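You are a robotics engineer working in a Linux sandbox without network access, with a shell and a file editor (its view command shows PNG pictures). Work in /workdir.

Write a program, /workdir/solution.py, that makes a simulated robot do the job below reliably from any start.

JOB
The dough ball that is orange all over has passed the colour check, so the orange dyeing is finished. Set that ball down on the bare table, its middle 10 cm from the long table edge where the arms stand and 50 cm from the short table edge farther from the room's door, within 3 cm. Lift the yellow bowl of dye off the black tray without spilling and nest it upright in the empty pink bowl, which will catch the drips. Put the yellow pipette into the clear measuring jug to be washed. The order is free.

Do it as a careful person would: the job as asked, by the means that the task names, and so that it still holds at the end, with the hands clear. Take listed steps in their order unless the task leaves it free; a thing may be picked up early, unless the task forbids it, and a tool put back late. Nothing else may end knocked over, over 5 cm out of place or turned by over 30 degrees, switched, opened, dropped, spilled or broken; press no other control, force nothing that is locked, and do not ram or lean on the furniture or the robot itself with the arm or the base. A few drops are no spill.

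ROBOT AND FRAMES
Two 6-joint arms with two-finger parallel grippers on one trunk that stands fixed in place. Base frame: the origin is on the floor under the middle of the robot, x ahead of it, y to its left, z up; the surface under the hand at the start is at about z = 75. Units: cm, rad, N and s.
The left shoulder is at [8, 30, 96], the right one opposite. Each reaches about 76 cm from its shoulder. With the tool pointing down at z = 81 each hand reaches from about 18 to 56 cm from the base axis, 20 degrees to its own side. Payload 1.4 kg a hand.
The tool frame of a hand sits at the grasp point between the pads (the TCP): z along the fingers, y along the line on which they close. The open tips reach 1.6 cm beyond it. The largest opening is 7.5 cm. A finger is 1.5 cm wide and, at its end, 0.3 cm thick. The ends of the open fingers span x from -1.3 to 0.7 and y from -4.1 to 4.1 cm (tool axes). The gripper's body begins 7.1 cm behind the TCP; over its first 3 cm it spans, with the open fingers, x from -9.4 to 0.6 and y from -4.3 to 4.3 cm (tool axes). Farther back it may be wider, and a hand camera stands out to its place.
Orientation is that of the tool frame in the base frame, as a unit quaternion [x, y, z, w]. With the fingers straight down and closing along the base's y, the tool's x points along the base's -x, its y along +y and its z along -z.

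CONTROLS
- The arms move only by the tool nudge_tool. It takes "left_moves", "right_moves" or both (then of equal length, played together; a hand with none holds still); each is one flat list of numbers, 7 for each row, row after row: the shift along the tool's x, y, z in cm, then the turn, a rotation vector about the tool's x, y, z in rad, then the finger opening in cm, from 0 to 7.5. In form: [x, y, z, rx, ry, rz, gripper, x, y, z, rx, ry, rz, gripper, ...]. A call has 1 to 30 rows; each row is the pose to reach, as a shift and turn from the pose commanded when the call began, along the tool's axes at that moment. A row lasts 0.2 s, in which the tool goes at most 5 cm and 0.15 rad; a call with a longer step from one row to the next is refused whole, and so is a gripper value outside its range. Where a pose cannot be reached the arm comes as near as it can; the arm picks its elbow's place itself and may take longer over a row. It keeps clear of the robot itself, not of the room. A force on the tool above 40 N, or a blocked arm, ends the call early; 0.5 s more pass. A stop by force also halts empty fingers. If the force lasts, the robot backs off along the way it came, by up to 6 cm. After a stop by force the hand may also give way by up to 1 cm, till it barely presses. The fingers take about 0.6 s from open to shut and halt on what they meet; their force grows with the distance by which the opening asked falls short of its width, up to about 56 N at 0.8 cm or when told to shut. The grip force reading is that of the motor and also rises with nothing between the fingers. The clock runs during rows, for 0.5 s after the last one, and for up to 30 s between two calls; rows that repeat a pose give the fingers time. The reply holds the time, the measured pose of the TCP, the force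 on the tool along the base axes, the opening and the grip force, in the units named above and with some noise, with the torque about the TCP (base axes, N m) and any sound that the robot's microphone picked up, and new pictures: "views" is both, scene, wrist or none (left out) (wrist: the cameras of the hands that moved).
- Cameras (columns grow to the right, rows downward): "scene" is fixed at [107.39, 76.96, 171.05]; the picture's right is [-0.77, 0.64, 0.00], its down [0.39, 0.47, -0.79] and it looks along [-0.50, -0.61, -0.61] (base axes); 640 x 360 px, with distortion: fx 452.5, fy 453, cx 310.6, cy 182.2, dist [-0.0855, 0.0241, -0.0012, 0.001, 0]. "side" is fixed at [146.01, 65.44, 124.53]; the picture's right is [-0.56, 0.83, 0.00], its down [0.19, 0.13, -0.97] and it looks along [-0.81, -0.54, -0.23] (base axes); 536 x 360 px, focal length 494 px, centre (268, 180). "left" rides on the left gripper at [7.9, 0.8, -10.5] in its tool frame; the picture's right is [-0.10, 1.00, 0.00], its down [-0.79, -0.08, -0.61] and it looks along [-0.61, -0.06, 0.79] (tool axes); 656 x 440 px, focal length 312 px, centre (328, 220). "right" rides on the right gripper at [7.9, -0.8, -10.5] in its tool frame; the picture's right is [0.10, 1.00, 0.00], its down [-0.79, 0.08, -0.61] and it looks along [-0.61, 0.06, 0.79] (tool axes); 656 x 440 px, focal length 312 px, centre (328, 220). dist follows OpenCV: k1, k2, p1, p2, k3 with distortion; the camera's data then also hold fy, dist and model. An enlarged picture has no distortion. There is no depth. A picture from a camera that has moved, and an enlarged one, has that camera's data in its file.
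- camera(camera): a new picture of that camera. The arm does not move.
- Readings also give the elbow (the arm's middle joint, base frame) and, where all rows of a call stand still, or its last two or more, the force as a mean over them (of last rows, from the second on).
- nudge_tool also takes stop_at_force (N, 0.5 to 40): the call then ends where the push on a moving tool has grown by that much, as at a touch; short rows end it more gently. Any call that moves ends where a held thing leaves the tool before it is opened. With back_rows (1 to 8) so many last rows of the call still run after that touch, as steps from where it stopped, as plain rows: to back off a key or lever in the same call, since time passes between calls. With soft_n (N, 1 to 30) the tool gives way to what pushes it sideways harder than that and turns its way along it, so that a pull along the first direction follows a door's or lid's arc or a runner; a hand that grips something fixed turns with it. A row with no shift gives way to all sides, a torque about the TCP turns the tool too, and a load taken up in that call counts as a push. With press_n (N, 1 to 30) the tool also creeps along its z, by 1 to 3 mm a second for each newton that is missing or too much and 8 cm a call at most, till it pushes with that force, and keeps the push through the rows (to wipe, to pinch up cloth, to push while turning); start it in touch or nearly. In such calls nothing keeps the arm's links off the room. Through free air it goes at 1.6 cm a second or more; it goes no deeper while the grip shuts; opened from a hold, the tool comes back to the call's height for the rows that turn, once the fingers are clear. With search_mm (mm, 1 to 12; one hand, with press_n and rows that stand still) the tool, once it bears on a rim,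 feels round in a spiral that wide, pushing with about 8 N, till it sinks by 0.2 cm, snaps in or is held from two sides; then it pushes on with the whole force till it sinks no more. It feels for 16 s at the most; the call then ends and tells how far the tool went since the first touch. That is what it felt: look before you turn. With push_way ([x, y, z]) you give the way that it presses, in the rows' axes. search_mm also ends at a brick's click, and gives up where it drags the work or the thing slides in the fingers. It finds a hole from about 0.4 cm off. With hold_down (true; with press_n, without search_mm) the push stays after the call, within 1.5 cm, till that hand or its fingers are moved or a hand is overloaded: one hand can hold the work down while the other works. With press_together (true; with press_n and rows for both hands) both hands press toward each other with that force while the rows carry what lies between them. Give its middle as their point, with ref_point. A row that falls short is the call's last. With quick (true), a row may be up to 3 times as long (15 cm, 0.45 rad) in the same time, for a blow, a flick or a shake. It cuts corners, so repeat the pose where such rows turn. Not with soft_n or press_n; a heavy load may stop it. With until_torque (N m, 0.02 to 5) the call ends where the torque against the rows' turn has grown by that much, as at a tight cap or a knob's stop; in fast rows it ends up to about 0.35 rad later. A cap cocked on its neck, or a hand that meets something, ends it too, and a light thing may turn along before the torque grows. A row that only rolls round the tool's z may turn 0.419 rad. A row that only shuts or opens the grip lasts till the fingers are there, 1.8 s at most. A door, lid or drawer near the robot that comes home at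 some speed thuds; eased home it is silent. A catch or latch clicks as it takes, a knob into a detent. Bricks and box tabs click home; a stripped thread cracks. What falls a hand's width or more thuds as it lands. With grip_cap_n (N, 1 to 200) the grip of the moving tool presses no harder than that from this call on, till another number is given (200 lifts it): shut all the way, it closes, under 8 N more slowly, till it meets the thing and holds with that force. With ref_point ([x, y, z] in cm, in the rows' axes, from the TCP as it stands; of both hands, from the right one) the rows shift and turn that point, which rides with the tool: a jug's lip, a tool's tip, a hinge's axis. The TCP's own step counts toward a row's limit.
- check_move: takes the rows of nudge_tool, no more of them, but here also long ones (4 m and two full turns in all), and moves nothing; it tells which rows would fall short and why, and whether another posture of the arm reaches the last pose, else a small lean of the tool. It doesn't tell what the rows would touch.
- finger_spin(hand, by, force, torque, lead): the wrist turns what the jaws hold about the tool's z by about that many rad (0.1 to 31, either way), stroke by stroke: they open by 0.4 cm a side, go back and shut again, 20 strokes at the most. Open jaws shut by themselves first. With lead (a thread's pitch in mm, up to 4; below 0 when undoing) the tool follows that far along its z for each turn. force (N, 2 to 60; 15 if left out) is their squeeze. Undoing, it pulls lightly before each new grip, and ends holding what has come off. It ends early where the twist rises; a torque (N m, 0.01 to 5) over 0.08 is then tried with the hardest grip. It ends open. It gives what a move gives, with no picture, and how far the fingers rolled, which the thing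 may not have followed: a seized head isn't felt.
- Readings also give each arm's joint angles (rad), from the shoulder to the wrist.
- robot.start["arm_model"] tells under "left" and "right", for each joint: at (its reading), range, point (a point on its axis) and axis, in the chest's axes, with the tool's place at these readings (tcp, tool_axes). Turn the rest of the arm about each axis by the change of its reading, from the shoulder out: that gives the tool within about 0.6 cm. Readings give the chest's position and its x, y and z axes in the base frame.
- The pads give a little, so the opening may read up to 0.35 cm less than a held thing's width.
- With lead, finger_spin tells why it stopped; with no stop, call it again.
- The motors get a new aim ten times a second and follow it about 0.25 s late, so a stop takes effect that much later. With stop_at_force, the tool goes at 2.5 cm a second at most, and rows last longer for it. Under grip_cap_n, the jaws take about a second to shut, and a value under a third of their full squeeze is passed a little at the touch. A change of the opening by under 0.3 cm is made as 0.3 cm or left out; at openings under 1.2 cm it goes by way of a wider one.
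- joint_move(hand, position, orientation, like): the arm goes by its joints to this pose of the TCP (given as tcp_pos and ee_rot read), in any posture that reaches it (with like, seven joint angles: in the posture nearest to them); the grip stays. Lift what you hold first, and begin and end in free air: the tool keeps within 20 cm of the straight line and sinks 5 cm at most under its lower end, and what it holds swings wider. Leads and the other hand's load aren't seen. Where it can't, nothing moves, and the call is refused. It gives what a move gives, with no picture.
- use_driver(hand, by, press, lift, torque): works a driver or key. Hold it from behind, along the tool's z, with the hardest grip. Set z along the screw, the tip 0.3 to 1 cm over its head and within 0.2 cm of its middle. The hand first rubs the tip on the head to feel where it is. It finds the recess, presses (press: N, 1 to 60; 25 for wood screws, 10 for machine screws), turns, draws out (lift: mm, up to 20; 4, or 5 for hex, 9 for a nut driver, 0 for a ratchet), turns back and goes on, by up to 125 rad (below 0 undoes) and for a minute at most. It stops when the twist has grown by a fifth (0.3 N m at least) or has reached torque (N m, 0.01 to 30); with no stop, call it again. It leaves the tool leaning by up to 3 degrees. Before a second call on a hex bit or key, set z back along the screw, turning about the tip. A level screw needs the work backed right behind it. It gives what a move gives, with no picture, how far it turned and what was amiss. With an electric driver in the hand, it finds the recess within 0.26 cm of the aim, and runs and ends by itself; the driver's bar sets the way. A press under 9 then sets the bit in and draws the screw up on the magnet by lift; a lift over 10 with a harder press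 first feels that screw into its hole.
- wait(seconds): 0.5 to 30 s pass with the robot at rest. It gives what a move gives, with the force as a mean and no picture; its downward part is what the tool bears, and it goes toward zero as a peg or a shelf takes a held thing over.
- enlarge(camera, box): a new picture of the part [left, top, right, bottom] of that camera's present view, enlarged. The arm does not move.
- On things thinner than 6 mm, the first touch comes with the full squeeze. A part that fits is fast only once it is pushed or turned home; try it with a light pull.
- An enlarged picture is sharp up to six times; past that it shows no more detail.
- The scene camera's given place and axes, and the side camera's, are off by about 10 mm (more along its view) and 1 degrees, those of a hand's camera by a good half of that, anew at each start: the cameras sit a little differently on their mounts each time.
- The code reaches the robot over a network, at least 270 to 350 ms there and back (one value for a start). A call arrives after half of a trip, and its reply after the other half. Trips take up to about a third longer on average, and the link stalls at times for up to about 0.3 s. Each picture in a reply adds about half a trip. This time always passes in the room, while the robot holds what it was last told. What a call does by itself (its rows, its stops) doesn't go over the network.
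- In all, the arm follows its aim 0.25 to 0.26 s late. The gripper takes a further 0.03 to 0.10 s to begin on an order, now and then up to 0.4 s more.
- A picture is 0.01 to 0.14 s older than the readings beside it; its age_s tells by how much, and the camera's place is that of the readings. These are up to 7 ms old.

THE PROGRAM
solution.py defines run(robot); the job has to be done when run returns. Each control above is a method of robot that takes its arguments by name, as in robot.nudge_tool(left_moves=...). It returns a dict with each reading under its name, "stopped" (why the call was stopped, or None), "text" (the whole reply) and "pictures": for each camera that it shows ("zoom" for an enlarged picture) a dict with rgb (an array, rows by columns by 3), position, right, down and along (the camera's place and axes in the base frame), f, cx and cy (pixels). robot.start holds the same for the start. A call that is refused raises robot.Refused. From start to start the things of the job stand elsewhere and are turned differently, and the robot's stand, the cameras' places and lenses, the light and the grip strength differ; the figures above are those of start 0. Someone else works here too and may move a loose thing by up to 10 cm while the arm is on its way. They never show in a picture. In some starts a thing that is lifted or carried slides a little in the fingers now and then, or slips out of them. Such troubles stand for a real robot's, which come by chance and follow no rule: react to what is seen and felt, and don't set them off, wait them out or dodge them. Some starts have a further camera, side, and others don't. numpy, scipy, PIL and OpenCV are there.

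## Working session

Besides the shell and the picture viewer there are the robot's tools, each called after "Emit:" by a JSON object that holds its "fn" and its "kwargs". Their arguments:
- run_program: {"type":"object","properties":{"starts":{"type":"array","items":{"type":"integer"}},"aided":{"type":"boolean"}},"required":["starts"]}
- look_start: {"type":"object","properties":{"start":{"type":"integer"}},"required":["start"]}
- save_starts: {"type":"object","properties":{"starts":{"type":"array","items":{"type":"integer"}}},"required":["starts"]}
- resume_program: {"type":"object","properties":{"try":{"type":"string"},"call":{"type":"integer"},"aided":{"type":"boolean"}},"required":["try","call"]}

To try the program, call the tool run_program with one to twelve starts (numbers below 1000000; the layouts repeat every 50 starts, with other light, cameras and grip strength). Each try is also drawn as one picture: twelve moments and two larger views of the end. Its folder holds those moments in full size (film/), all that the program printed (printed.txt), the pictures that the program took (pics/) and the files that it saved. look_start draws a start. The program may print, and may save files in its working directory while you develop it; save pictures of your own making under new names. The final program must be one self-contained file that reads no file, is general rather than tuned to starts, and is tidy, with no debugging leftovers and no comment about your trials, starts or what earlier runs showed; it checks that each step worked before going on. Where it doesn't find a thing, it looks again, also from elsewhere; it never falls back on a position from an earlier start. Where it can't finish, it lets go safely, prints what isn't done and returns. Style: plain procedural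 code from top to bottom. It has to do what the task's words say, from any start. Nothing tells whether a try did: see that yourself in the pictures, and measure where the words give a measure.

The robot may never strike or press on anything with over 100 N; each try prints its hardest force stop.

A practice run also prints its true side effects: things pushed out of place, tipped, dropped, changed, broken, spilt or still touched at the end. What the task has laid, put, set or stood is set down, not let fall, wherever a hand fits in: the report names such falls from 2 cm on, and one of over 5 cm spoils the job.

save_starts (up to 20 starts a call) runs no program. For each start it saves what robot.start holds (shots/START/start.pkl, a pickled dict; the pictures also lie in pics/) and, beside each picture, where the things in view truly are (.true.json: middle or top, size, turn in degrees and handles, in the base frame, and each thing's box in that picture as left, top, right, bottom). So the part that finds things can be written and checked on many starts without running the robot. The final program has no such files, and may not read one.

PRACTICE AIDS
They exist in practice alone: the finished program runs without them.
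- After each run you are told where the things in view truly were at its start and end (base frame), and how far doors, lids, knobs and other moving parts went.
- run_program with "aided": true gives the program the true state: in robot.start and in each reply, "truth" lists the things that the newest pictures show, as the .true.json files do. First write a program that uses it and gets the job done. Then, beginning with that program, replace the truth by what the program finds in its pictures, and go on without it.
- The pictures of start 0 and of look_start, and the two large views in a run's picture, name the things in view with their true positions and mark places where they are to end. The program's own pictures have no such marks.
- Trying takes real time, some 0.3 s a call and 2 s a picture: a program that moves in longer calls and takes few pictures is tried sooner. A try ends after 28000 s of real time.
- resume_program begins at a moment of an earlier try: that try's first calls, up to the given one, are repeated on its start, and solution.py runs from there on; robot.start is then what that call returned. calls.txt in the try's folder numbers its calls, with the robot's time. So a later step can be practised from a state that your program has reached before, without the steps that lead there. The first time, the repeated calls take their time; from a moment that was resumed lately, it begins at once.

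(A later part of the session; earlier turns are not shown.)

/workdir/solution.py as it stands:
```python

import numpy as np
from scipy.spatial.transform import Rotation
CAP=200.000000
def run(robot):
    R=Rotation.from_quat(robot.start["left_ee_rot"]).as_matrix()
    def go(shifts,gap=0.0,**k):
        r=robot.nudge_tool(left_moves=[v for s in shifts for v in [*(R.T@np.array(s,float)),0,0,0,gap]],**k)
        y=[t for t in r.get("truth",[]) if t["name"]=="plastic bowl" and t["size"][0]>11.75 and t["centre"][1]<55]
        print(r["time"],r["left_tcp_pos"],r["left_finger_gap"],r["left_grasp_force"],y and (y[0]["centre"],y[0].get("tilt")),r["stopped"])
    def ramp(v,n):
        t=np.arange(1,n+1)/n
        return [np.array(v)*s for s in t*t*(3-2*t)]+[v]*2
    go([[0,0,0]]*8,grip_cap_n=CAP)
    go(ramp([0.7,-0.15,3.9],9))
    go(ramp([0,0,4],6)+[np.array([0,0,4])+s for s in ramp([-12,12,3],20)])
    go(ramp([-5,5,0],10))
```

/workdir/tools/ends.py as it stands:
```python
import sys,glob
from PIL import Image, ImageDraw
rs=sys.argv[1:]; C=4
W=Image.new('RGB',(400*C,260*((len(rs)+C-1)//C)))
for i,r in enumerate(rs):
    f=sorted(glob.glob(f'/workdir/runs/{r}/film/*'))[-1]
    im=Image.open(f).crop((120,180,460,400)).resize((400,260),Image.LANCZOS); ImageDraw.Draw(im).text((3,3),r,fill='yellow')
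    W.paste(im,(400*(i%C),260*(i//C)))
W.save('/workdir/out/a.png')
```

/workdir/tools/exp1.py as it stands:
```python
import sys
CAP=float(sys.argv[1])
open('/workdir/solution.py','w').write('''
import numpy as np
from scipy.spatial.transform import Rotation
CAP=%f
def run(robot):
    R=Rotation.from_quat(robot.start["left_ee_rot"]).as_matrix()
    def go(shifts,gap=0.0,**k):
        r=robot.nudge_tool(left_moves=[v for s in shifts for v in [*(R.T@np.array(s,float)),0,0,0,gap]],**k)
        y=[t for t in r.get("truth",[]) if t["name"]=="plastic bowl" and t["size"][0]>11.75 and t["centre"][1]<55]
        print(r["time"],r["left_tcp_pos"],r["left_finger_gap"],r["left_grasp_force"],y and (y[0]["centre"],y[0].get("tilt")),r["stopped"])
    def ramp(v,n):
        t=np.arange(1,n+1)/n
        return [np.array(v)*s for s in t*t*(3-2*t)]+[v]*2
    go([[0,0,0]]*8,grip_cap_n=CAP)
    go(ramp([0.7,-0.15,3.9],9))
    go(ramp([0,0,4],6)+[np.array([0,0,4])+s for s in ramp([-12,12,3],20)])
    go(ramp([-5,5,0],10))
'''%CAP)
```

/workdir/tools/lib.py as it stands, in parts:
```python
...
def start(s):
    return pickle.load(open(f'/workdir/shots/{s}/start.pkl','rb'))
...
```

Emit:
{"fn": "resume_program", "kwargs": {"try": "016_start34", "call": 118, "aided": true}}

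```text
start 34: the program ran to its end; ended at 361 s after 4 calls; force stops 0; side effects: yellow bowl is still touched; picture: runs/017_start34/film.png
truly, at the start (base frame, cm): all-orange dough ball middle [68.0, 25.0, 77.7], turned 90.0 degrees; craft table middle [107.0, 25.0, 37.5], turned 90.0 degrees; plastic bowl middle [71.0, 14.0, 78.0], turned 90.0 degrees; plastic bowl middle [50.5, 35.3, 77.7], turned 62.0 degrees; yellow pipette middle [51.6, 7.4, 75.5], turned -108.0 degrees; measuring jug middle [70.5, -15.0, 82.2], turned 0.0 degrees; scrap of dried leaf middle [55.8, 23.2, 75.2], turned 90.0 degrees; steel mixing bowl middle [62.0, -49.0, 80.2], turned 90.0 degrees; yellow pipette bulb middle [50.3, 2.1, 75.7], slid to -0.0 (shut 0.0, open 0.6); orange-dotted dough ball middle [75.5, 27.0, 77.4], turned 90.0 degrees; orange-flecked dough ball middle [77.5, 18.2, 77.4], turned 90.0 degrees; split dough ball middle [82.1, 33.1, 77.4], turned 90.0 degrees; kitchen scale middle [82.0, -29.5, 75.9], turned 94.0 degrees; blue-patched dough ball middle [82.2, 19.9, 77.5], turned 90.0 degrees
truly, at the end (base frame, cm): all-orange dough ball middle [55.4, -16.7, 77.4], turned 61.0 degrees; craft table middle [107.0, 25.0, 37.5], turned 90.0 degrees; plastic bowl middle [54.1, 30.7, 84.7], turned 92.0 degrees; plastic bowl middle [50.5, 35.3, 77.7], turned 62.0 degrees; yellow pipette middle [71.2, -14.0, 82.2], turned -157.0 degrees; measuring jug middle [70.5, -15.0, 82.2], turned 0.0 degrees; scrap of dried leaf middle [55.8, 23.2, 75.2], turned 90.0 degrees; orange-dotted dough ball middle [75.5, 27.0, 77.4], turned 90.0 degrees; split dough ball middle [82.1, 33.1, 77.4], turned 90.0 degrees; orange-flecked dough ball middle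 [77.5, 18.2, 77.4], turned 90.0 degrees; blue-patched dough ball middle [82.2, 19.9, 77.5], turned 90.0 degrees; steel mixing bowl middle [62.0, -49.0, 80.2], turned 90.0 degrees; dark dried chickpea middle [64.4, 0.9, 75.4], turned 90.0 degrees; dented dough ball middle [78.0, 7.1, 77.6], turned 90.0 degrees; red-stained pipette middle [90.7, 45.1, 80.1], turned 154.0 degrees
truly, parts that move: yellow pipette bulb slides from 0 (shut) to 6 (open) mm: -0 at the start, -0 to -0 on the way, -0 at the end; kitchen scale tare button slides from 0 (shut) to 2 (open) mm: -0 at the start, -0 to -0 on the way, -0 at the end
348.1 [68.11, 18.6, 80.86] 0.38 57.2 ([70.9, 14.0, 78.1], 0) None
351.2 [67.61, 18.76, 82.89] 0.38 56.7 ([70.2, 14.2, 79.8], 3) None
358.0 [55.65, 30.62, 89.27] 0.2 57.4 ([59.0, 25.8, 84.2], 5) None
361.3 [50.71, 35.64, 89.65] 0.2 56.7 ([54.1, 30.7, 84.7], 4) None
```

```bash
cd /workdir; python3 tools/exp1.py 15
```

```text
(no output)
```

Emit:
{"fn": "resume_program", "kwargs": {"try": "016_start34", "call": 118, "aided": true}}

```text
start 34: the program ran to its end; ended at 361 s after 4 calls; force stops 0; side effects: yellow bowl is still touched; picture: runs/018_start34/film.png
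truly, at the start (base frame, cm): all-orange dough ball middle [68.0, 25.0, 77.7], turned 90.0 degrees; craft table middle [107.0, 25.0, 37.5], turned 90.0 degrees; plastic bowl middle [71.0, 14.0, 78.0], turned 90.0 degrees; plastic bowl middle [50.5, 35.3, 77.7], turned 62.0 degrees; yellow pipette middle [51.6, 7.4, 75.5], turned -108.0 degrees; measuring jug middle [70.5, -15.0, 82.2], turned 0.0 degrees; scrap of dried leaf middle [55.8, 23.2, 75.2], turned 90.0 degrees; steel mixing bowl middle [62.0, -49.0, 80.2], turned 90.0 degrees; yellow pipette bulb middle [50.3, 2.1, 75.7], slid to -0.0 (shut 0.0, open 0.6); orange-dotted dough ball middle [75.5, 27.0, 77.4], turned 90.0 degrees; orange-flecked dough ball middle [77.5, 18.2, 77.4], turned 90.0 degrees; split dough ball middle [82.1, 33.1, 77.4], turned 90.0 degrees; kitchen scale middle [82.0, -29.5, 75.9], turned 94.0 degrees; blue-patched dough ball middle [82.2, 19.9, 77.5], turned 90.0 degrees
truly, at the end (base frame, cm): all-orange dough ball middle [55.4, -16.7, 77.4], turned 61.0 degrees; craft table middle [107.0, 25.0, 37.5], turned 90.0 degrees; plastic bowl middle [53.6, 30.8, 86.4], turned 91.0 degrees; plastic bowl middle [50.5, 35.3, 77.7], turned 62.0 degrees; yellow pipette middle [71.2, -14.0, 82.2], turned -157.0 degrees; measuring jug middle [70.5, -15.0, 82.2], turned 0.0 degrees; scrap of dried leaf middle [55.8, 23.2, 75.2], turned 90.0 degrees; orange-dotted dough ball middle [75.5, 27.0, 77.4], turned 90.0 degrees; split dough ball middle [82.1, 33.1, 77.4], turned 90.0 degrees; orange-flecked dough ball middle [77.5, 18.2, 77.4], turned 90.0 degrees; blue-patched dough ball middle [82.2, 19.9, 77.5], turned 90.0 degrees; steel mixing bowl middle [62.0, -49.0, 80.2], turned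 90.0 degrees; dark dried chickpea middle [64.4, 0.9, 75.4], turned 90.0 degrees; dented dough ball middle [78.0, 7.1, 77.6], turned 90.0 degrees; red-stained pipette middle [90.7, 45.1, 80.1], turned 154.0 degrees; wet dough lump middle [89.6, 53.1, 76.3]
truly, parts that move: yellow pipette bulb slides from 0 (shut) to 6 (open) mm: -0 at the start, -0 to -0 on the way, -0 at the end
348.1 [68.07, 18.61, 80.86] 0.42 18.6 ([70.9, 14.0, 78.1], 0) None
351.2 [67.61, 18.76, 82.88] 0.42 18.4 ([70.2, 14.2, 79.8], 4) None
358.0 [55.69, 30.65, 89.25] 0.4 17.2 ([58.5, 26.0, 86.0], 4) None
361.3 [50.74, 35.62, 89.57] 0.4 16.5 ([53.6, 30.8, 86.4], 3) None
```

```bash
cd /workdir; for r in 016_start38 012_start22 009_start11 016_start32 015_start28 015_start27 012_start15 011_start4; do echo $r $(grep -m1 -E "handle_bowl>grip>set_fingers (8|[3-9])" runs/$r/log.txt | cut -c1-150); done
```

```text
016_start38 125 365.6 l handle_bowl>grip>set_fingers 8 [62.2 13. 79.3] D47.9 t33 r-59 F [1 0 2] gap 0.44 51.0
012_start22 104 316.2 l handle_bowl>grip>set_fingers 8 [67.5 13.4 80.7] D47.7 t45 r-48 F [-1 1 2] gap 0.48 7.8
009_start11 104 301.2 l handle_bowl>grip>set_fingers 8 [56.4 7.5 80.6] D48.5 t17 r-69 F [ 3 -1 0] gap 0.46 6.5
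016_start32 90 263.1 l handle_bowl>grip>set_fingers 8 [57.2 13.1 79.9] D47.9 t17 r-54 F [-4 1 2] gap 0.44 58.4
015_start28 112 324.9 l handle_bowl>grip>set_fingers 8 [61.8 12.1 80.6] D48.1 t28 r-59 F [-2 1 1] gap 0.41 57.3
015_start27 123 347.6 l handle_bowl>grip>set_fingers 8 [56.7 7.6 80.6] D45.5 t19 r99 F [1 0 2] gap 0.45 58.7
012_start15 89 277.7 l handle_bowl>grip>set_fingers 8 [61.2 16.6 80. ] D48.0 t25 r-59 F [-6 2 0] gap 0.42 21.9
011_start4 88 264.8 l handle_bowl>grip>set_fingers 8 [61.9 12.5 80.3] D48.4 t28 r-58 F [-4 2 1] gap 0.48 8.0
```

```bash
cd /workdir; python3 tools/exp1.py 15
```

```text
(no output)
```

Emit:
{"fn": "resume_program", "kwargs": {"try": "016_start38", "call": 124, "aided": true}}

```text
start 38: the program ran to its end; ended at 376 s after 4 calls; force stops 0; side effects: spilled 4 ml or g; something was spilt; picture: runs/019_start38/film.png
truly, at the start (base frame, cm): all-orange dough ball middle [63.0, 20.0, 77.7], turned 90.0 degrees; craft table middle [102.0, 20.0, 37.5], turned 90.0 degrees; plastic bowl middle [66.0, 9.0, 78.0], turned 90.0 degrees; plastic bowl middle [45.7, 30.6, 77.7], turned -79.0 degrees; yellow pipette middle [45.8, -9.6, 75.5], turned -12.0 degrees; measuring jug middle [65.5, -20.0, 82.2], turned 0.0 degrees; scrap of dried leaf middle [50.8, 18.2, 75.2], turned 90.0 degrees; yellow pipette bulb middle [51.2, -10.4, 75.7], slid to -0.0 (shut 0.0, open 0.6); dark dried chickpea middle [51.3, 9.8, 75.3], turned 90.0 degrees; dark dried chickpea middle [50.1, 7.9, 75.4], turned 90.0 degrees; steel mixing bowl middle [57.0, -54.0, 80.2], turned 90.0 degrees; orange-dotted dough ball middle [70.5, 22.0, 77.4], turned 90.0 degrees; dark dried chickpea middle [59.4, -4.1, 75.4], turned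 90.0 degrees; lid middle [47.5, 67.0, 86.1], turned 98.0 degrees; orange-flecked dough ball middle [72.5, 13.2, 77.4], turned 90.0 degrees; dye bottle middle [47.5, 67.0, 80.8], turned 98.0 degrees
truly, at the end (base frame, cm): all-orange dough ball middle [50.2, -21.7, 77.4], turned 71.0 degrees; craft table middle [102.0, 20.0, 37.5], turned 90.0 degrees; plastic bowl middle [64.6, 10.1, 78.0], turned 105.0 degrees; plastic bowl middle [45.7, 30.6, 77.7], turned -79.0 degrees; yellow pipette middle [65.7, -19.7, 82.0], turned -173.0 degrees; measuring jug middle [65.5, -20.0, 82.2], turned 0.0 degrees; scrap of dried leaf middle [50.8, 18.2, 75.2], turned 90.0 degrees; dark dried chickpea middle [51.3, 9.8, 75.3], turned 90.0 degrees; dark dried chickpea middle [50.1, 7.9, 75.4], turned 90.0 degrees; orange-dotted dough ball middle [70.5, 22.0, 77.4], turned 90.0 degrees; orange-flecked dough ball middle [72.5, 13.2, 77.4], turned 90.0 degrees; blue-patched dough ball middle [77.2, 14.9, 77.5], turned 90.0 degrees; split dough ball middle [77.1, 28.1, 77.4], turned 90.0 degrees; dark dried chickpea middle [59.4, -4.1, 75.4], turned 90.0 degrees; dented dough ball middle [73.0, 2.1, 77.6], turned 90.0 degrees; flat-sided dough ball middle [74.6, -3.5, 77.3], turned 90.0 degrees
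truly, parts that move: yellow pipette bulb slides from 0 (shut) to 6 (open) mm: -0 at the start, -0 to -0 on the way, -0 at the end; kitchen scale tare button slides from 0 (shut) to 2 (open) mm: -0 at the start, -0 to -0 on the way, -0 at the end
365.8 [62.21, 13.0, 79.3] 0.46 16.8 ([65.9, 9.2, 78.0], 0) None
368.9 [61.63, 13.32, 81.38] 0.47 16.6 ([65.1, 9.5, 79.7], 4) None
373.0 [60.15, 15.39, 86.89] 0.0 1.6 ([64.6, 10.1, 78.0], 0) stopped in row 15 (left hand): the held thing left the tool; the commanded pose is now the measured one
376.2 [55.03, 20.45, 86.48] 0.0 1.1 ([64.6, 10.1, 78.0], 0) None
```

Emit:
{"fn": "resume_program", "kwargs": {"try": "016_start32", "call": 89, "aided": true}}

```text
start 32: the program ran to its end; ended at 277 s after 4 calls; force stops 0; side effects: none; picture: runs/020_start32/film.png
truly, at the start (base frame, cm): all-orange dough ball middle [58.0, 20.0, 77.7], turned 90.0 degrees; craft table middle [97.0, 20.0, 37.5], turned 90.0 degrees; plastic bowl middle [61.0, 9.0, 78.0], turned 90.0 degrees; plastic bowl middle [39.8, 33.7, 77.7], turned -173.0 degrees; yellow pipette middle [39.9, -9.6, 75.5], turned 92.0 degrees; measuring jug middle [60.5, -20.0, 82.2], turned 0.0 degrees; scrap of dried leaf middle [45.8, 18.2, 75.2], turned 90.0 degrees; dark dried chickpea middle [46.3, 9.8, 75.3], turned 90.0 degrees; dark dried chickpea middle [45.1, 7.9, 75.4], turned 90.0 degrees; steel mixing bowl middle [52.0, -54.0, 80.2], turned 90.0 degrees; yellow pipette bulb middle [39.3, -4.2, 75.7], slid to -0.0 (shut 0.0, open 0.6); orange-dotted dough ball middle [65.5, 22.0, 77.4], turned 90.0 degrees; dark dried chickpea middle [54.4, -4.1, 75.4], turned 90.0 degrees; split dough ball middle [72.1, 28.1, 77.4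], turned 90.0 degrees; orange-flecked dough ball middle [67.5, 13.2, 77.4], turned 90.0 degrees; kitchen scale middle [72.0, -34.5, 75.9], turned 94.0 degrees
truly, at the end (base frame, cm): all-orange dough ball middle [45.1, -21.3, 77.4], turned 61.0 degrees; craft table middle [97.0, 20.0, 37.5], turned 90.0 degrees; plastic bowl middle [61.2, 8.9, 78.0], turned 92.0 degrees; plastic bowl middle [39.8, 33.7, 77.7], turned -173.0 degrees; yellow pipette middle [60.8, -20.0, 82.0], turned -170.0 degrees; measuring jug middle [60.5, -20.0, 82.2], turned 0.0 degrees; scrap of dried leaf middle [45.8, 18.2, 75.2], turned 90.0 degrees; dark dried chickpea middle [46.3, 9.8, 75.3], turned 90.0 degrees; dark dried chickpea middle [45.1, 7.9, 75.4], turned 90.0 degrees; orange-dotted dough ball middle [65.5, 22.0, 77.4], turned 90.0 degrees; steel mixing bowl middle [52.0, -54.0, 80.2], turned 90.0 degrees; split dough ball middle [72.1, 28.1, 77.4], turned 90.0 degrees; orange-flecked dough ball middle [67.5, 13.2, 77.4], turned 90.0 degrees; lid middle [42.5, 67.0, 86.1], turned 98.0 degrees; blue-patched dough ball middle [72.2, 14.9, 77.5], turned 90.0 degrees; dark dried chickpea middle [54.4, -4.1, 75.4], turned 90.0 degrees
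truly, parts that move: yellow pipette bulb slides from 0 (shut) to 6 (open) mm: -0 at the start, -0 to -0 on the way, -0 at the end
263.1 [57.16, 13.14, 79.9] 0.48 19.2 ([61.0, 9.2, 78.0], 0) None
266.4 [57.63, 13.1, 83.14] 0.0 15.1 ([61.2, 8.9, 78.0], 0) stopped in row 11 (left hand): the held thing left the tool; the commanded pose is now the measured one
273.3 [45.86, 24.93, 90.16] 0.0 15.3 ([61.2, 8.9, 78.0], 0) None
276.5 [40.74, 30.06, 90.14] 0.0 15.4 ([61.2, 8.9, 78.0], 0) None
```

Emit:
{"fn": "resume_program", "kwargs": {"try": "015_start28", "call": 111, "aided": true}}

```text
start 28: the program ran to its end; ended at 338 s after 4 calls; force stops 0; side effects: none; picture: runs/021_start28/film.png
truly, at the start (base frame, cm): all-orange dough ball middle [63.0, 20.0, 77.7], turned 90.0 degrees; craft table middle [102.0, 20.0, 37.5], turned 90.0 degrees; plastic bowl middle [66.0, 9.0, 78.0], turned 90.0 degrees; plastic bowl middle [45.6, 33.9, 77.7], turned 111.0 degrees; yellow pipette middle [44.8, -5.3, 75.5], turned -87.0 degrees; measuring jug middle [65.5, -20.0, 82.2], turned 0.0 degrees; scrap of dried leaf middle [50.8, 18.2, 75.2], turned 90.0 degrees; yellow pipette bulb middle [45.5, -10.6, 75.7], slid to -0.0 (shut 0.0, open 0.6); dark dried chickpea middle [51.3, 9.8, 75.3], turned 90.0 degrees; dark dried chickpea middle [50.1, 7.9, 75.4], turned 90.0 degrees; steel mixing bowl middle [57.0, -54.0, 80.2], turned 90.0 degrees; orange-dotted dough ball middle [70.5, 22.0, 77.4], turned 90.0 degrees; dark dried chickpea middle [59.4, -4.1, 75.4], turned 90.0 degrees; lid middle [47.5, 67.0, 86.1], turned 98.0 degrees; dye bottle middle [47.5, 67.0, 80.8], turned 98.0 degrees; orange-flecked dough ball middle [72.5, 13.2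, 77.4], turned 90.0 degrees
truly, at the end (base frame, cm): all-orange dough ball middle [50.8, -21.9, 77.4], turned 61.0 degrees; craft table middle [102.0, 20.0, 37.5], turned 90.0 degrees; plastic bowl middle [66.3, 8.2, 78.0], turned 84.0 degrees; plastic bowl middle [45.6, 33.9, 77.7], turned 111.0 degrees; yellow pipette middle [65.8, -19.5, 82.0], turned -170.0 degrees; measuring jug middle [65.5, -20.0, 82.2], turned 0.0 degrees; scrap of dried leaf middle [50.8, 18.2, 75.2], turned 90.0 degrees; dark dried chickpea middle [51.3, 9.8, 75.3], turned 90.0 degrees; dark dried chickpea middle [50.1, 7.9, 75.4], turned 90.0 degrees; orange-dotted dough ball middle [70.5, 22.0, 77.4], turned 90.0 degrees; orange-flecked dough ball middle [72.5, 13.2, 77.4], turned 90.0 degrees; split dough ball middle [77.1, 28.1, 77.4], turned 90.0 degrees; steel mixing bowl middle [57.0, -54.0, 80.2], turned 90.0 degrees; blue-patched dough ball middle [77.2, 14.9, 77.5], turned 90.0 degrees; lid middle [47.5, 67.0, 86.1], turned 98.0 degrees; dark dried chickpea middle [59.4, -4.1, 75.4], turned 90.0 degrees
truly, parts that move: yellow pipette bulb slides from 0 (shut) to 6 (open) mm: -0 at the start, -0 to -0 on the way, -0 at the end; kitchen scale tare button slides from 0 (shut) to 2 (open) mm: -0 at the start, -0 to -0 on the way, -0 at the end
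325.1 [61.82, 12.14, 80.58] 0.48 17.6 ([65.9, 8.9, 78.1], 1) None
328.2 [62.58, 12.01, 84.51] 0.0 36.6 ([66.3, 8.2, 78.0], 0) stopped in row 10 (left hand): the held thing left the tool; the commanded pose is now the measured one
335.0 [50.45, 23.81, 90.95] 0.0 35.6 ([66.3, 8.2, 78.0], 0) None
338.2 [45.51, 28.8, 91.13] 0.0 36.4 ([66.3, 8.2, 78.0], 0) None
```

```bash
cd /workdir; cat > tools/exp1.py <<'E'
import sys
CAP=float(sys.argv[1]); DEEP=float(sys.argv[2])
open('/workdir/solution.py','w').write('''
import numpy as np
from scipy.spatial.transform import Rotation
CAP=%f; DEEP=%f
def run(robot):
    R=Rotation.from_quat(robot.start["left_ee_rot"]).as_matrix()
    def go(shifts,gap=0.0,**k):
        r=robot.nudge_tool(left_moves=[v for s in shifts for v in [*(R.T@np.array(s,float)),0,0,0,gap]],**k)
        y=[t for t in r.get("truth",[]) if t["name"]=="plastic bowl" and t["size"][0]>11.75 and t["centre"][1]<55]
        print(r["time"],r["left_tcp_pos"],r["left_finger_gap"],r["left_grasp_force"],y and (y[0]["centre"],y[0].get("tilt")),r["stopped"])
    def ramp(v,n):
        t=np.arange(1,n+1)/n
        return [np.array(v)*s for s in t*t*(3-2*t)]+[v]*2
    if DEEP:
        y=R[:,1]; d=np.array([0,0,-1.0]); d-=y*(d@y); d/=np.linalg.norm(d)
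        go(ramp(d*DEEP,5),2.2,grip_cap_n=4)
        for g in (1.8,1.4,1.0): go([[0,0,0]],g,grip_cap_n=4)
    go([[0,0,0]]*8,grip_cap_n=CAP)
    go(ramp([0.7,-0.15,3.9],9))
    go(ramp([0,0,4],6)+[np.array([0,0,4])+s for s in ramp([-12,12,3],20)])
    go(ramp([-5,5,0],10))
'''%(CAP,DEEP))
E
python3 tools/exp1.py 200 1.4
```

```text
(no output)
```

Emit:
{"fn": "resume_program", "kwargs": {"try": "016_start38", "call": 120, "aided": true}}

```text
start 38: the program ran to its end; ended at 380 s after 8 calls; force stops 0; side effects: yellow bowl is still touched; picture: runs/022_start38/film.png
truly, at the start (base frame, cm): all-orange dough ball middle [63.0, 20.0, 77.7], turned 90.0 degrees; craft table middle [102.0, 20.0, 37.5], turned 90.0 degrees; plastic bowl middle [66.0, 9.0, 78.0], turned 90.0 degrees; plastic bowl middle [45.7, 30.6, 77.7], turned -79.0 degrees; yellow pipette middle [45.8, -9.6, 75.5], turned -12.0 degrees; measuring jug middle [65.5, -20.0, 82.2], turned 0.0 degrees; scrap of dried leaf middle [50.8, 18.2, 75.2], turned 90.0 degrees; yellow pipette bulb middle [51.2, -10.4, 75.7], slid to -0.0 (shut 0.0, open 0.6); dark dried chickpea middle [51.3, 9.8, 75.3], turned 90.0 degrees; dark dried chickpea middle [50.1, 7.9, 75.4], turned 90.0 degrees; steel mixing bowl middle [57.0, -54.0, 80.2], turned 90.0 degrees; orange-dotted dough ball middle [70.5, 22.0, 77.4], turned 90.0 degrees; dark dried chickpea middle [59.4, -4.1, 75.4], turned 90.0 degrees; lid middle [47.5, 67.0, 86.1], turned 98.0 degrees; orange-flecked dough ball middle [72.5, 13.2, 77.4], turned 90.0 degrees; dye bottle middle [47.5, 67.0, 80.8], turned 98.0 degrees
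truly, at the end (base frame, cm): all-orange dough ball middle [50.2, -21.7, 77.4], turned 71.0 degrees; craft table middle [102.0, 20.0, 37.5], turned 90.0 degrees; plastic bowl middle [48.6, 26.3, 86.1], turned 92.0 degrees; plastic bowl middle [45.7, 30.6, 77.7], turned -79.0 degrees; yellow pipette middle [65.7, -19.7, 82.0], turned -173.0 degrees; measuring jug middle [65.5, -20.0, 82.2], turned 0.0 degrees; scrap of dried leaf middle [50.8, 18.2, 75.2], turned 90.0 degrees; dark dried chickpea middle [51.3, 9.8, 75.3], turned 90.0 degrees; dark dried chickpea middle [50.1, 7.9, 75.4], turned 90.0 degrees; orange-dotted dough ball middle [70.5, 22.0, 77.4], turned 90.0 degrees; split dough ball middle [77.1, 28.1, 77.4], turned 90.0 degrees; orange-flecked dough ball middle [72.5, 13.2, 77.4], turned 90.0 degrees; steel mixing bowl middle [57.0, -54.0, 80.2], turned 90.0 degrees; blue-patched dough ball middle [77.2, 14.9, 77.5], turned 90.0 degrees; lid middle [47.5, 67.0, 86.1], turned 98.0 degrees; dye bottle middle [47.5, 67.0, 80.8], turned 98.0 degrees
truly, parts that move: yellow pipette bulb slides from 0 (shut) to 6 (open) mm: -0 at the start, -0 to -0 on the way, -0 at the end; kitchen scale tare button slides from 0 (shut) to 2 (open) mm: -0 at the start, -0 to -0 on the way, -0 at the end
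360.2 [62.12, 12.87, 77.89] 2.29 0.1 ([66.0, 9.0, 78.0], 0) None
361.4 [62.25, 12.79, 77.94] 1.89 0.0 ([66.0, 9.0, 78.0], 0) None
362.7 [62.41, 12.82, 77.97] 1.29 0.6 ([65.8, 9.1, 78.0], 0) None
363.8 [62.38, 12.8, 77.99] 0.98 0.0 ([65.7, 9.1, 78.0], 0) None
366.4 [62.47, 12.83, 78.01] 0.51 50.8 ([65.6, 9.2, 78.1], 1) None
369.5 [61.91, 13.11, 80.15] 0.49 50.9 ([65.0, 9.4, 79.9], 3) None
376.3 [50.03, 24.89, 86.82] 0.43 50.8 ([53.6, 21.3, 85.7], 4) None
379.6 [44.98, 29.91, 87.15] 0.43 51.2 ([48.6, 26.3, 86.1], 3) None
```

Emit:
{"fn": "resume_program", "kwargs": {"try": "016_start32", "call": 85, "aided": true}}

```text
start 32: the program ran to its end; ended at 277 s after 8 calls; force stops 0; side effects: yellow bowl is still touched; picture: runs/023_start32/film.png
truly, at the start (base frame, cm): all-orange dough ball middle [58.0, 20.0, 77.7], turned 90.0 degrees; craft table middle [97.0, 20.0, 37.5], turned 90.0 degrees; plastic bowl middle [61.0, 9.0, 78.0], turned 90.0 degrees; plastic bowl middle [39.8, 33.7, 77.7], turned -173.0 degrees; yellow pipette middle [39.9, -9.6, 75.5], turned 92.0 degrees; measuring jug middle [60.5, -20.0, 82.2], turned 0.0 degrees; scrap of dried leaf middle [45.8, 18.2, 75.2], turned 90.0 degrees; dark dried chickpea middle [46.3, 9.8, 75.3], turned 90.0 degrees; dark dried chickpea middle [45.1, 7.9, 75.4], turned 90.0 degrees; steel mixing bowl middle [52.0, -54.0, 80.2], turned 90.0 degrees; yellow pipette bulb middle [39.3, -4.2, 75.7], slid to -0.0 (shut 0.0, open 0.6); orange-dotted dough ball middle [65.5, 22.0, 77.4], turned 90.0 degrees; dark dried chickpea middle [54.4, -4.1, 75.4], turned 90.0 degrees; split dough ball middle [72.1, 28.1, 77.4], turned 90.0 degrees; orange-flecked dough ball middle [67.5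, 13.2, 77.4], turned 90.0 degrees; kitchen scale middle [72.0, -34.5, 75.9], turned 94.0 degrees
truly, at the end (base frame, cm): all-orange dough ball middle [45.1, -21.3, 77.4], turned 61.0 degrees; craft table middle [97.0, 20.0, 37.5], turned 90.0 degrees; plastic bowl middle [44.0, 26.0, 85.4], turned 91.0 degrees; plastic bowl middle [39.8, 33.7, 77.7], turned -173.0 degrees; yellow pipette middle [60.8, -20.0, 82.0], turned -170.0 degrees; measuring jug middle [60.5, -20.0, 82.2], turned 0.0 degrees; scrap of dried leaf middle [45.8, 18.2, 75.2], turned 90.0 degrees; dark dried chickpea middle [46.3, 9.8, 75.3], turned 90.0 degrees; dark dried chickpea middle [45.1, 7.9, 75.4], turned 90.0 degrees; orange-dotted dough ball middle [65.5, 22.0, 77.4], turned 90.0 degrees; steel mixing bowl middle [52.0, -54.0, 80.2], turned 90.0 degrees; split dough ball middle [72.1, 28.1, 77.4], turned 90.0 degrees; orange-flecked dough ball middle [67.5, 13.2, 77.4], turned 90.0 degrees; blue-patched dough ball middle [72.2, 14.9, 77.5], turned 90.0 degrees; lid middle [42.5, 67.0, 86.1], turned 98.0 degrees; dark dried chickpea middle [54.4, -4.1, 75.4], turned 90.0 degrees
truly, parts that move: yellow pipette bulb slides from 0 (shut) to 6 (open) mm: -0 at the start, -0 to -0 on the way, -0 at the end
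258.0 [57.25, 13.01, 78.68] 2.31 0.0 ([61.0, 9.0, 78.0], 0) None
259.0 [57.28, 12.97, 78.56] 1.7 0.0 ([61.0, 9.1, 78.0], 0) None
260.6 [57.31, 12.95, 78.56] 1.39 0.0 ([61.0, 9.2, 78.0], 0) None
261.6 [57.41, 12.92, 78.57] 0.99 0.1 ([61.0, 9.3, 78.0], 0) None
264.2 [57.44, 12.84, 78.58] 0.48 58.2 ([61.2, 9.4, 78.1], 1) None
267.2 [57.22, 12.94, 81.0] 0.41 57.5 ([60.9, 9.0, 78.3], 4) None
274.0 [45.49, 24.87, 88.06] 0.41 58.4 ([49.1, 20.8, 85.3], 4) None
277.2 [40.36, 29.91, 88.21] 0.41 57.9 ([44.0, 26.0, 85.4], 4) None
```

Emit:
{"fn": "resume_program", "kwargs": {"try": "016_start34", "call": 114, "aided": true}}

```text
start 34: the program ran to its end; ended at 362 s after 8 calls; force stops 0; side effects: yellow bowl is still touched; picture: runs/024_start34/film.png
truly, at the start (base frame, cm): all-orange dough ball middle [68.0, 25.0, 77.7], turned 90.0 degrees; craft table middle [107.0, 25.0, 37.5], turned 90.0 degrees; plastic bowl middle [71.0, 14.0, 78.0], turned 90.0 degrees; plastic bowl middle [50.5, 35.3, 77.7], turned 62.0 degrees; yellow pipette middle [51.6, 7.4, 75.5], turned -108.0 degrees; measuring jug middle [70.5, -15.0, 82.2], turned 0.0 degrees; scrap of dried leaf middle [55.8, 23.2, 75.2], turned 90.0 degrees; steel mixing bowl middle [62.0, -49.0, 80.2], turned 90.0 degrees; yellow pipette bulb middle [50.3, 2.1, 75.7], slid to -0.0 (shut 0.0, open 0.6); orange-dotted dough ball middle [75.5, 27.0, 77.4], turned 90.0 degrees; orange-flecked dough ball middle [77.5, 18.2, 77.4], turned 90.0 degrees; split dough ball middle [82.1, 33.1, 77.4], turned 90.0 degrees; kitchen scale middle [82.0, -29.5, 75.9], turned 94.0 degrees; blue-patched dough ball middle [82.2, 19.9, 77.5], turned 90.0 degrees
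truly, at the end (base frame, cm): all-orange dough ball middle [55.4, -16.7, 77.4], turned 61.0 degrees; craft table middle [107.0, 25.0, 37.5], turned 90.0 degrees; plastic bowl middle [53.7, 30.6, 86.3], turned 91.0 degrees; plastic bowl middle [50.5, 35.3, 77.7], turned 62.0 degrees; yellow pipette middle [71.2, -14.0, 82.2], turned -157.0 degrees; measuring jug middle [70.5, -15.0, 82.2], turned 0.0 degrees; scrap of dried leaf middle [55.8, 23.2, 75.2], turned 90.0 degrees; orange-dotted dough ball middle [75.5, 27.0, 77.4], turned 90.0 degrees; split dough ball middle [82.1, 33.1, 77.4], turned 90.0 degrees; orange-flecked dough ball middle [77.5, 18.2, 77.4], turned 90.0 degrees; blue-patched dough ball middle [82.2, 19.9, 77.5], turned 90.0 degrees; steel mixing bowl middle [62.0, -49.0, 80.2], turned 90.0 degrees; dark dried chickpea middle [64.4, 0.9, 75.4], turned 90.0 degrees; dented dough ball middle [78.0, 7.1, 77.6], turned 90.0 degrees; red-stained pipette middle [90.7, 45.1, 80.1], turned 154.0 degrees
truly, parts that move: yellow pipette bulb slides from 0 (shut) to 6 (open) mm: -0 at the start, -0 to -0 on the way, -0 at the end; kitchen scale tare button slides from 0 (shut) to 2 (open) mm: -0 at the start, -0 to -0 on the way, -0 at the end
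342.5 [67.92, 18.47, 79.41] 2.2 0.0 ([71.0, 14.0, 78.0], 0) None
343.8 [68.03, 18.44, 79.35] 1.9 0.5 ([70.9, 14.1, 78.0], 0) None
345.0 [68.18, 18.41, 79.47] 1.5 0.1 ([70.8, 14.1, 78.0], 0) None
346.1 [68.18, 18.39, 79.51] 1.1 0.1 ([70.8, 14.1, 78.0], 0) None
348.6 [68.26, 18.4, 79.53] 0.5 56.9 ([70.7, 14.2, 78.1], 1) None
351.7 [67.77, 18.52, 81.46] 0.5 57.1 ([70.1, 14.3, 79.8], 3) None
358.5 [55.84, 30.17, 87.88] 0.4 56.8 ([58.6, 25.7, 85.8], 3) None
361.8 [50.88, 35.2, 88.26] 0.4 57.2 ([53.7, 30.6, 86.3], 2) None
```

```bash
cd /workdir; for r in 012_start22 009_start11 015_start28; do grep -B3 -m1 -E "handle_bowl>grip>set_fingers" runs/$r/log.txt | cut -c1-150; done; python3 tools/ends.py 017_start34 018_start34 019_start38 022_start38 023_start32 024_start34
```

```text
   SEEN yellow middle=[70.78  8.87 75.26] cover=0.39 fill=0.75 score=0.29
103 312.4 l handle_bowl>settle>settle>move 14 [67.2 13.4 80.7] D47.5 t45 r-48 F [-6  1  2] gap 2.85 0.0  
         settled [-0.1   0.11  0.22] 0.2 at [67.28 13.39 80.04]
104 316.2 l handle_bowl>grip>set_fingers 8 [67.5 13.4 80.7] D47.7 t45 r-48 F [-1  1  2] gap 0.48 7.8  
         miss [ 0.3 -0.2  0.2] 0.5 sag [0.  0.1 0.1]
103 297.2 l handle_bowl>settle>move 5 [56.1  7.5 80.4] D48.4 t17 r-69 F [ 8 -1  0] gap 3.0 0.1  
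         miss [-0.2  0.  -0.4] 0.5 sag [0.2 0.1 0.3]
104 301.2 l handle_bowl>grip>set_fingers 8 [56.4  7.5 80.6] D48.5 t17 r-69 F [ 3 -1  0] gap 0.46 6.5  
         miss [0.3 0.2 0.5] 0.9 sag [-0.1 -0.   0. ]
106 315.9 l handle_bowl>settle>settle 4 [61.9 12.3 80.7] D48.1 t28 r-58 F [-1  1  1] gap 2.99 0.2  
         settled [-0.    0.12  0.02] 0.4 at [61.84 12.54 80.02]
107 317.0 l handle_bowl>grip>set_fingers 1 [61.9 12.3 80.7] D48.1 t28 r-58 F [-4  2  1] gap 2.69 0.1  
```

View /workdir/out/a.png

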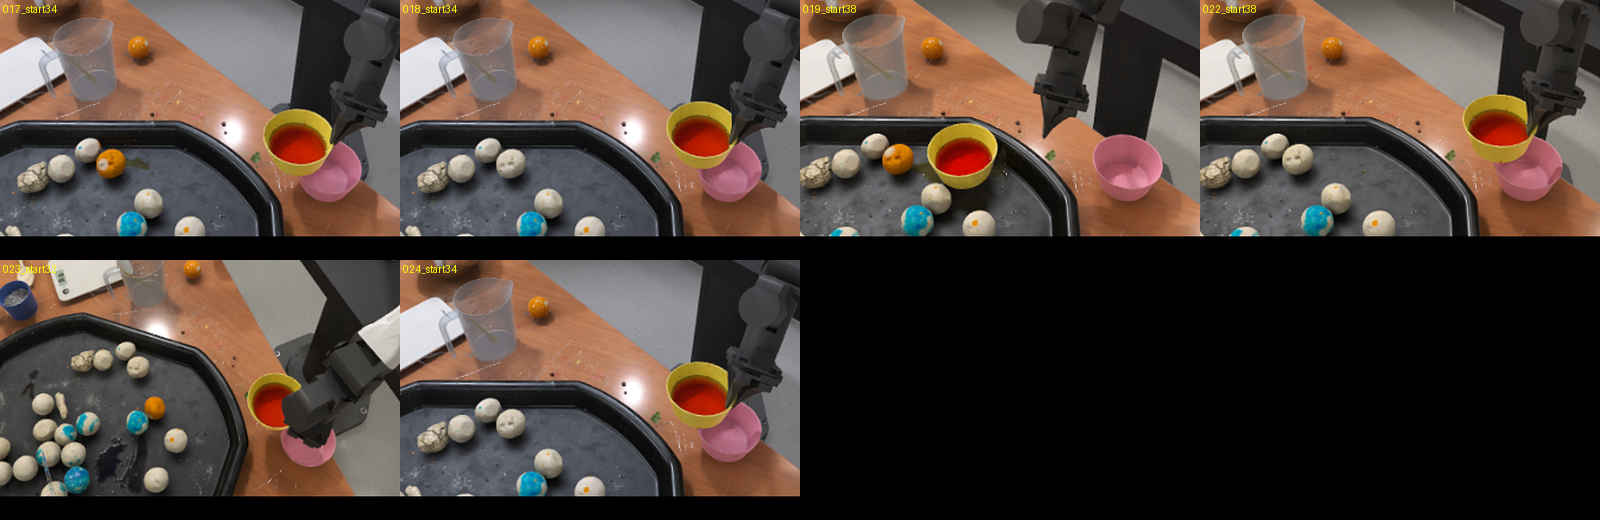

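Emit:
{"fn": "resume_program", "kwargs": {"try": "012_start22", "call": 103, "aided": true}}

```text
start 22: the program ran to its end; ended at 335 s after 8 calls; force stops 0; side effects: yellow bowl is still touched; picture: runs/025_start22/film.png
truly, at the start (base frame, cm): all-orange dough ball middle [68.0, 20.0, 77.7], turned 90.0 degrees; craft table middle [107.0, 20.0, 37.5], turned 90.0 degrees; plastic bowl middle [71.0, 9.0, 78.0], turned 90.0 degrees; plastic bowl middle [49.9, 29.7, 77.7], turned 1.0 degrees; yellow pipette middle [48.1, -7.5, 75.5], turned 105.0 degrees; measuring jug middle [70.5, -20.0, 82.2], turned 0.0 degrees; scrap of dried leaf middle [55.8, 18.2, 75.2], turned 90.0 degrees; dark dried chickpea middle [55.1, 7.9, 75.4], turned 90.0 degrees; yellow pipette bulb middle [46.4, -2.4, 75.7], slid to -0.0 (shut 0.0, open 0.6); steel mixing bowl middle [62.0, -54.0, 80.2], turned 90.0 degrees; orange-dotted dough ball middle [75.5, 22.0, 77.4], turned 90.0 degrees; orange-flecked dough ball middle [77.5, 13.2, 77.4], turned 90.0 degrees; split dough ball middle [82.1, 28.1, 77.4], turned 90.0 degrees; kitchen scale middle [82.0, -34.5, 75.9], turned 94.0 degrees
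truly, at the end (base frame, cm): all-orange dough ball middle [55.4, -21.7, 77.4], turned 70.0 degrees; craft table middle [107.0, 20.0, 37.5], turned 90.0 degrees; plastic bowl middle [52.4, 25.1, 85.6], turned 80.0 degrees; plastic bowl middle [49.9, 29.7, 77.7], turned 1.0 degrees; yellow pipette middle [71.7, -19.4, 82.4], turned -168.0 degrees; measuring jug middle [70.5, -20.0, 82.2], turned 0.0 degrees; scrap of dried leaf middle [55.8, 18.2, 75.2], turned 90.0 degrees; dark dried chickpea middle [55.1, 7.9, 75.4], turned 90.0 degrees; orange-dotted dough ball middle [75.5, 22.0, 77.4], turned 90.0 degrees; split dough ball middle [82.1, 28.1, 77.4], turned 90.0 degrees; orange-flecked dough ball middle [77.5, 13.2, 77.4], turned 90.0 degrees; blue-patched dough ball middle [82.2, 14.9, 77.5], turned 90.0 degrees; dark dried chickpea middle [64.4, -4.1, 75.4], turned 90.0 degrees; steel mixing bowl middle [62.0, -54.0, 80.2], turned 90.0 degrees; dented dough ball middle [78.0, 2.1, 77.6], turned 90.0 degrees; red-stained pipette middle [90.7, 40.1, 80.1], turned 154.0 degrees
truly, parts that move: yellow pipette bulb slides from 0 (shut) to 6 (open) mm: -0 at the start, -0 to -0 on the way, -0 at the end; kitchen scale tare button slides from 0 (shut) to 2 (open) mm: -0 at the start, -0 to -0 on the way, -0 at the end
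314.6 [67.78, 13.07, 79.58] 2.16 0.4 ([71.0, 9.0, 78.0], 0) None
316.1 [67.89, 13.01, 79.53] 1.77 0.2 ([70.8, 9.1, 78.0], 0) None
317.2 [67.93, 13.01, 79.56] 1.36 0.2 ([70.7, 9.1, 78.0], 0) None
318.8 [67.97, 13.03, 79.57] 0.92 0.1 ([70.5, 9.1, 78.0], 0) None
321.4 [67.91, 13.09, 79.49] 0.46 51.1 ([70.3, 8.9, 78.3], 4) None
324.4 [67.35, 13.36, 81.18] 0.46 50.4 ([69.6, 9.1, 79.7], 1) None
331.2 [55.33, 25.09, 87.47] 0.46 51.1 ([57.3, 20.2, 85.0], 8) None
334.5 [50.46, 30.13, 87.96] 0.46 50.5 ([52.5, 25.1, 85.6], 8) None
```

Emit:
{"fn": "resume_program", "kwargs": {"try": "009_start11", "call": 103, "aided": true}}

```text
start 11: the program ran to its end; ended at 316 s after 8 calls; force stops 0; side effects: spilled 68 ml or g; something was spilt; picture: runs/026_start11/film.png
truly, at the start (base frame, cm): all-orange dough ball middle [58.0, 15.0, 77.7], turned 90.0 degrees; craft table middle [97.0, 15.0, 37.5], turned 90.0 degrees; plastic bowl middle [61.0, 4.0, 78.0], turned 90.0 degrees; plastic bowl middle [39.8, 23.8, 77.7], turned 169.0 degrees; yellow pipette middle [38.9, -7.9, 75.5], turned 100.0 degrees; measuring jug middle [60.5, -25.0, 82.2], turned 0.0 degrees; scrap of dried leaf middle [45.8, 13.2, 75.2], turned 90.0 degrees; dark dried chickpea middle [54.4, -9.1, 75.4], turned 90.0 degrees; dark dried chickpea middle [46.3, 4.8, 75.3], turned 90.0 degrees; dark dried chickpea middle [45.1, 2.9, 75.4], turned 90.0 degrees; orange-dotted dough ball middle [65.5, 17.0, 77.4], turned 90.0 degrees; lid middle [42.5, 62.0, 86.1], turned 98.0 degrees; steel mixing bowl middle [52.0, -59.0, 80.2], turned 90.0 degrees; dye bottle middle [42.5, 62.0, 80.8], turned 98.0 degrees; split dough ball middle [72.1, 23.1, 77.4], turned 90.0 degrees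; kitchen scale middle [72.0, -39.5, 75.9], turned 94.0 degrees
truly, at the end (base frame, cm): all-orange dough ball middle [45.5, -27.3, 77.4], turned 60.0 degrees; craft table middle [97.0, 15.0, 37.5], turned 90.0 degrees; plastic bowl middle [56.4, 9.5, 79.8], turned 95.0 degrees; plastic bowl middle [39.8, 23.8, 77.7], turned 169.0 degrees; yellow pipette middle [61.1, -24.7, 82.2], turned -176.0 degrees; measuring jug middle [60.5, -25.0, 82.2], turned 0.0 degrees; scrap of dried leaf middle [45.8, 13.2, 75.2], turned 90.0 degrees; dark dried chickpea middle [46.3, 4.8, 75.3], turned 90.0 degrees; dark dried chickpea middle [45.1, 2.9, 75.4], turned 90.0 degrees; orange-dotted dough ball middle [65.5, 17.0, 77.4], turned 90.0 degrees; orange-flecked dough ball middle [67.8, 8.3, 77.4], turned 91.0 degrees; split dough ball middle [72.1, 23.1, 77.4], turned 90.0 degrees; blue-patched dough ball middle [72.2, 9.9, 77.5], turned 90.0 degrees; dark dried chickpea middle [54.4, -9.1, 75.4], turned 90.0 degrees; dented dough ball middle [68.0, -2.9, 77.6], turned 90.0 degrees; steel mixing bowl middle [52.0, -59.0, 80.2], turned 90.0 degrees
299.4 [56.61, 7.23, 80.47] 2.1 0.0 ([61.0, 4.0, 78.0], 0) None
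300.4 [56.63, 7.19, 80.48] 1.81 0.1 ([61.0, 4.0, 78.0], 0) None
301.6 [56.69, 7.21, 80.49] 1.41 0.1 ([61.0, 4.0, 78.0], 0) None
302.6 [56.72, 7.15, 80.47] 1.01 0.1 ([61.0, 4.0, 78.0], 0) None
305.2 [56.68, 7.16, 80.45] 0.42 51.0 ([61.3, 4.2, 78.2], 3) None
308.1 [56.59, 7.35, 82.91] 0.42 51.1 ([61.0, 4.4, 80.4], 3) None
312.9 [51.07, 12.96, 88.73] 0.0 39.0 ([56.4, 9.5, 79.8], 35) stopped in row 19 (left hand): the held thing left the tool; the commanded pose is now the measured one
316.1 [46.02, 17.92, 88.26] 0.0 39.0 ([56.4, 9.5, 79.8], 35) None
```

Emit:
{"fn": "resume_program", "kwargs": {"try": "015_start28", "call": 106, "aided": true}}

```text
start 28: the program ran to its end; ended at 338 s after 8 calls; force stops 0; side effects: yellow bowl is still touched; picture: runs/027_start28/film.png
truly, at the start (base frame, cm): all-orange dough ball middle [63.0, 20.0, 77.7], turned 90.0 degrees; craft table middle [102.0, 20.0, 37.5], turned 90.0 degrees; plastic bowl middle [66.0, 9.0, 78.0], turned 90.0 degrees; plastic bowl middle [45.6, 33.9, 77.7], turned 111.0 degrees; yellow pipette middle [44.8, -5.3, 75.5], turned -87.0 degrees; measuring jug middle [65.5, -20.0, 82.2], turned 0.0 degrees; scrap of dried leaf middle [50.8, 18.2, 75.2], turned 90.0 degrees; yellow pipette bulb middle [45.5, -10.6, 75.7], slid to -0.0 (shut 0.0, open 0.6); dark dried chickpea middle [51.3, 9.8, 75.3], turned 90.0 degrees; dark dried chickpea middle [50.1, 7.9, 75.4], turned 90.0 degrees; steel mixing bowl middle [57.0, -54.0, 80.2], turned 90.0 degrees; orange-dotted dough ball middle [70.5, 22.0, 77.4], turned 90.0 degrees; dark dried chickpea middle [59.4, -4.1, 75.4], turned 90.0 degrees; lid middle [47.5, 67.0, 86.1], turned 98.0 degrees; dye bottle middle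 [47.5, 67.0, 80.8], turned 98.0 degrees; orange-flecked dough ball middle [72.5, 13.2, 77.4], turned 90.0 degrees
truly, at the end (base frame, cm): all-orange dough ball middle [50.8, -21.9, 77.4], turned 61.0 degrees; craft table middle [102.0, 20.0, 37.5], turned 90.0 degrees; plastic bowl middle [48.7, 24.4, 83.6], turned 82.0 degrees; plastic bowl middle [45.6, 33.9, 77.7], turned 111.0 degrees; yellow pipette middle [65.8, -19.5, 82.0], turned -170.0 degrees; measuring jug middle [65.5, -20.0, 82.2], turned 0.0 degrees; scrap of dried leaf middle [50.8, 18.2, 75.2], turned 90.0 degrees; dark dried chickpea middle [51.3, 9.8, 75.3], turned 90.0 degrees; dark dried chickpea middle [50.1, 7.9, 75.4], turned 90.0 degrees; orange-dotted dough ball middle [70.5, 22.0, 77.4], turned 90.0 degrees; orange-flecked dough ball middle [72.5, 13.2, 77.4], turned 90.0 degrees; split dough ball middle [77.1, 28.1, 77.4], turned 90.0 degrees; steel mixing bowl middle [57.0, -54.0, 80.2], turned 90.0 degrees; blue-patched dough ball middle [77.2, 14.9, 77.5], turned 90.0 degrees; dark dried chickpea middle [59.4, -4.1, 75.4], turned 90.0 degrees; lid middle [47.5, 67.0, 86.1], turned 98.0 degrees
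truly, parts that move: yellow pipette bulb slides from 0 (shut) to 6 (open) mm: -0 at the start, -0 to -0 on the way, -0 at the end; kitchen scale tare button slides from 0 (shut) to 2 (open) mm: -0 at the start, -0 to -0 on the way, -0 at the end
318.2 [61.76, 11.93, 79.08] 2.11 0.0 ([66.0, 9.0, 78.0], 0) None
319.2 [61.93, 11.89, 79.08] 1.7 0.0 ([66.0, 9.0, 78.0], 0) None
320.2 [61.93, 11.86, 79.09] 1.29 0.1 ([66.0, 9.0, 78.0], 0) None
321.8 [62.09, 11.76, 79.11] 0.99 0.0 ([66.0, 9.0, 78.0], 0) None
324.8 [61.9, 11.84, 79.05] 0.44 56.5 ([65.6, 8.9, 78.2], 2) None
327.8 [61.98, 11.92, 81.79] 0.37 56.8 ([65.8, 8.5, 78.9], 2) None
334.6 [49.88, 23.82, 88.27] 0.2 57.1 ([53.6, 19.8, 83.3], 6) None
337.9 [44.9, 28.73, 88.58] 0.2 57.5 ([48.7, 24.4, 83.6], 5) None
```

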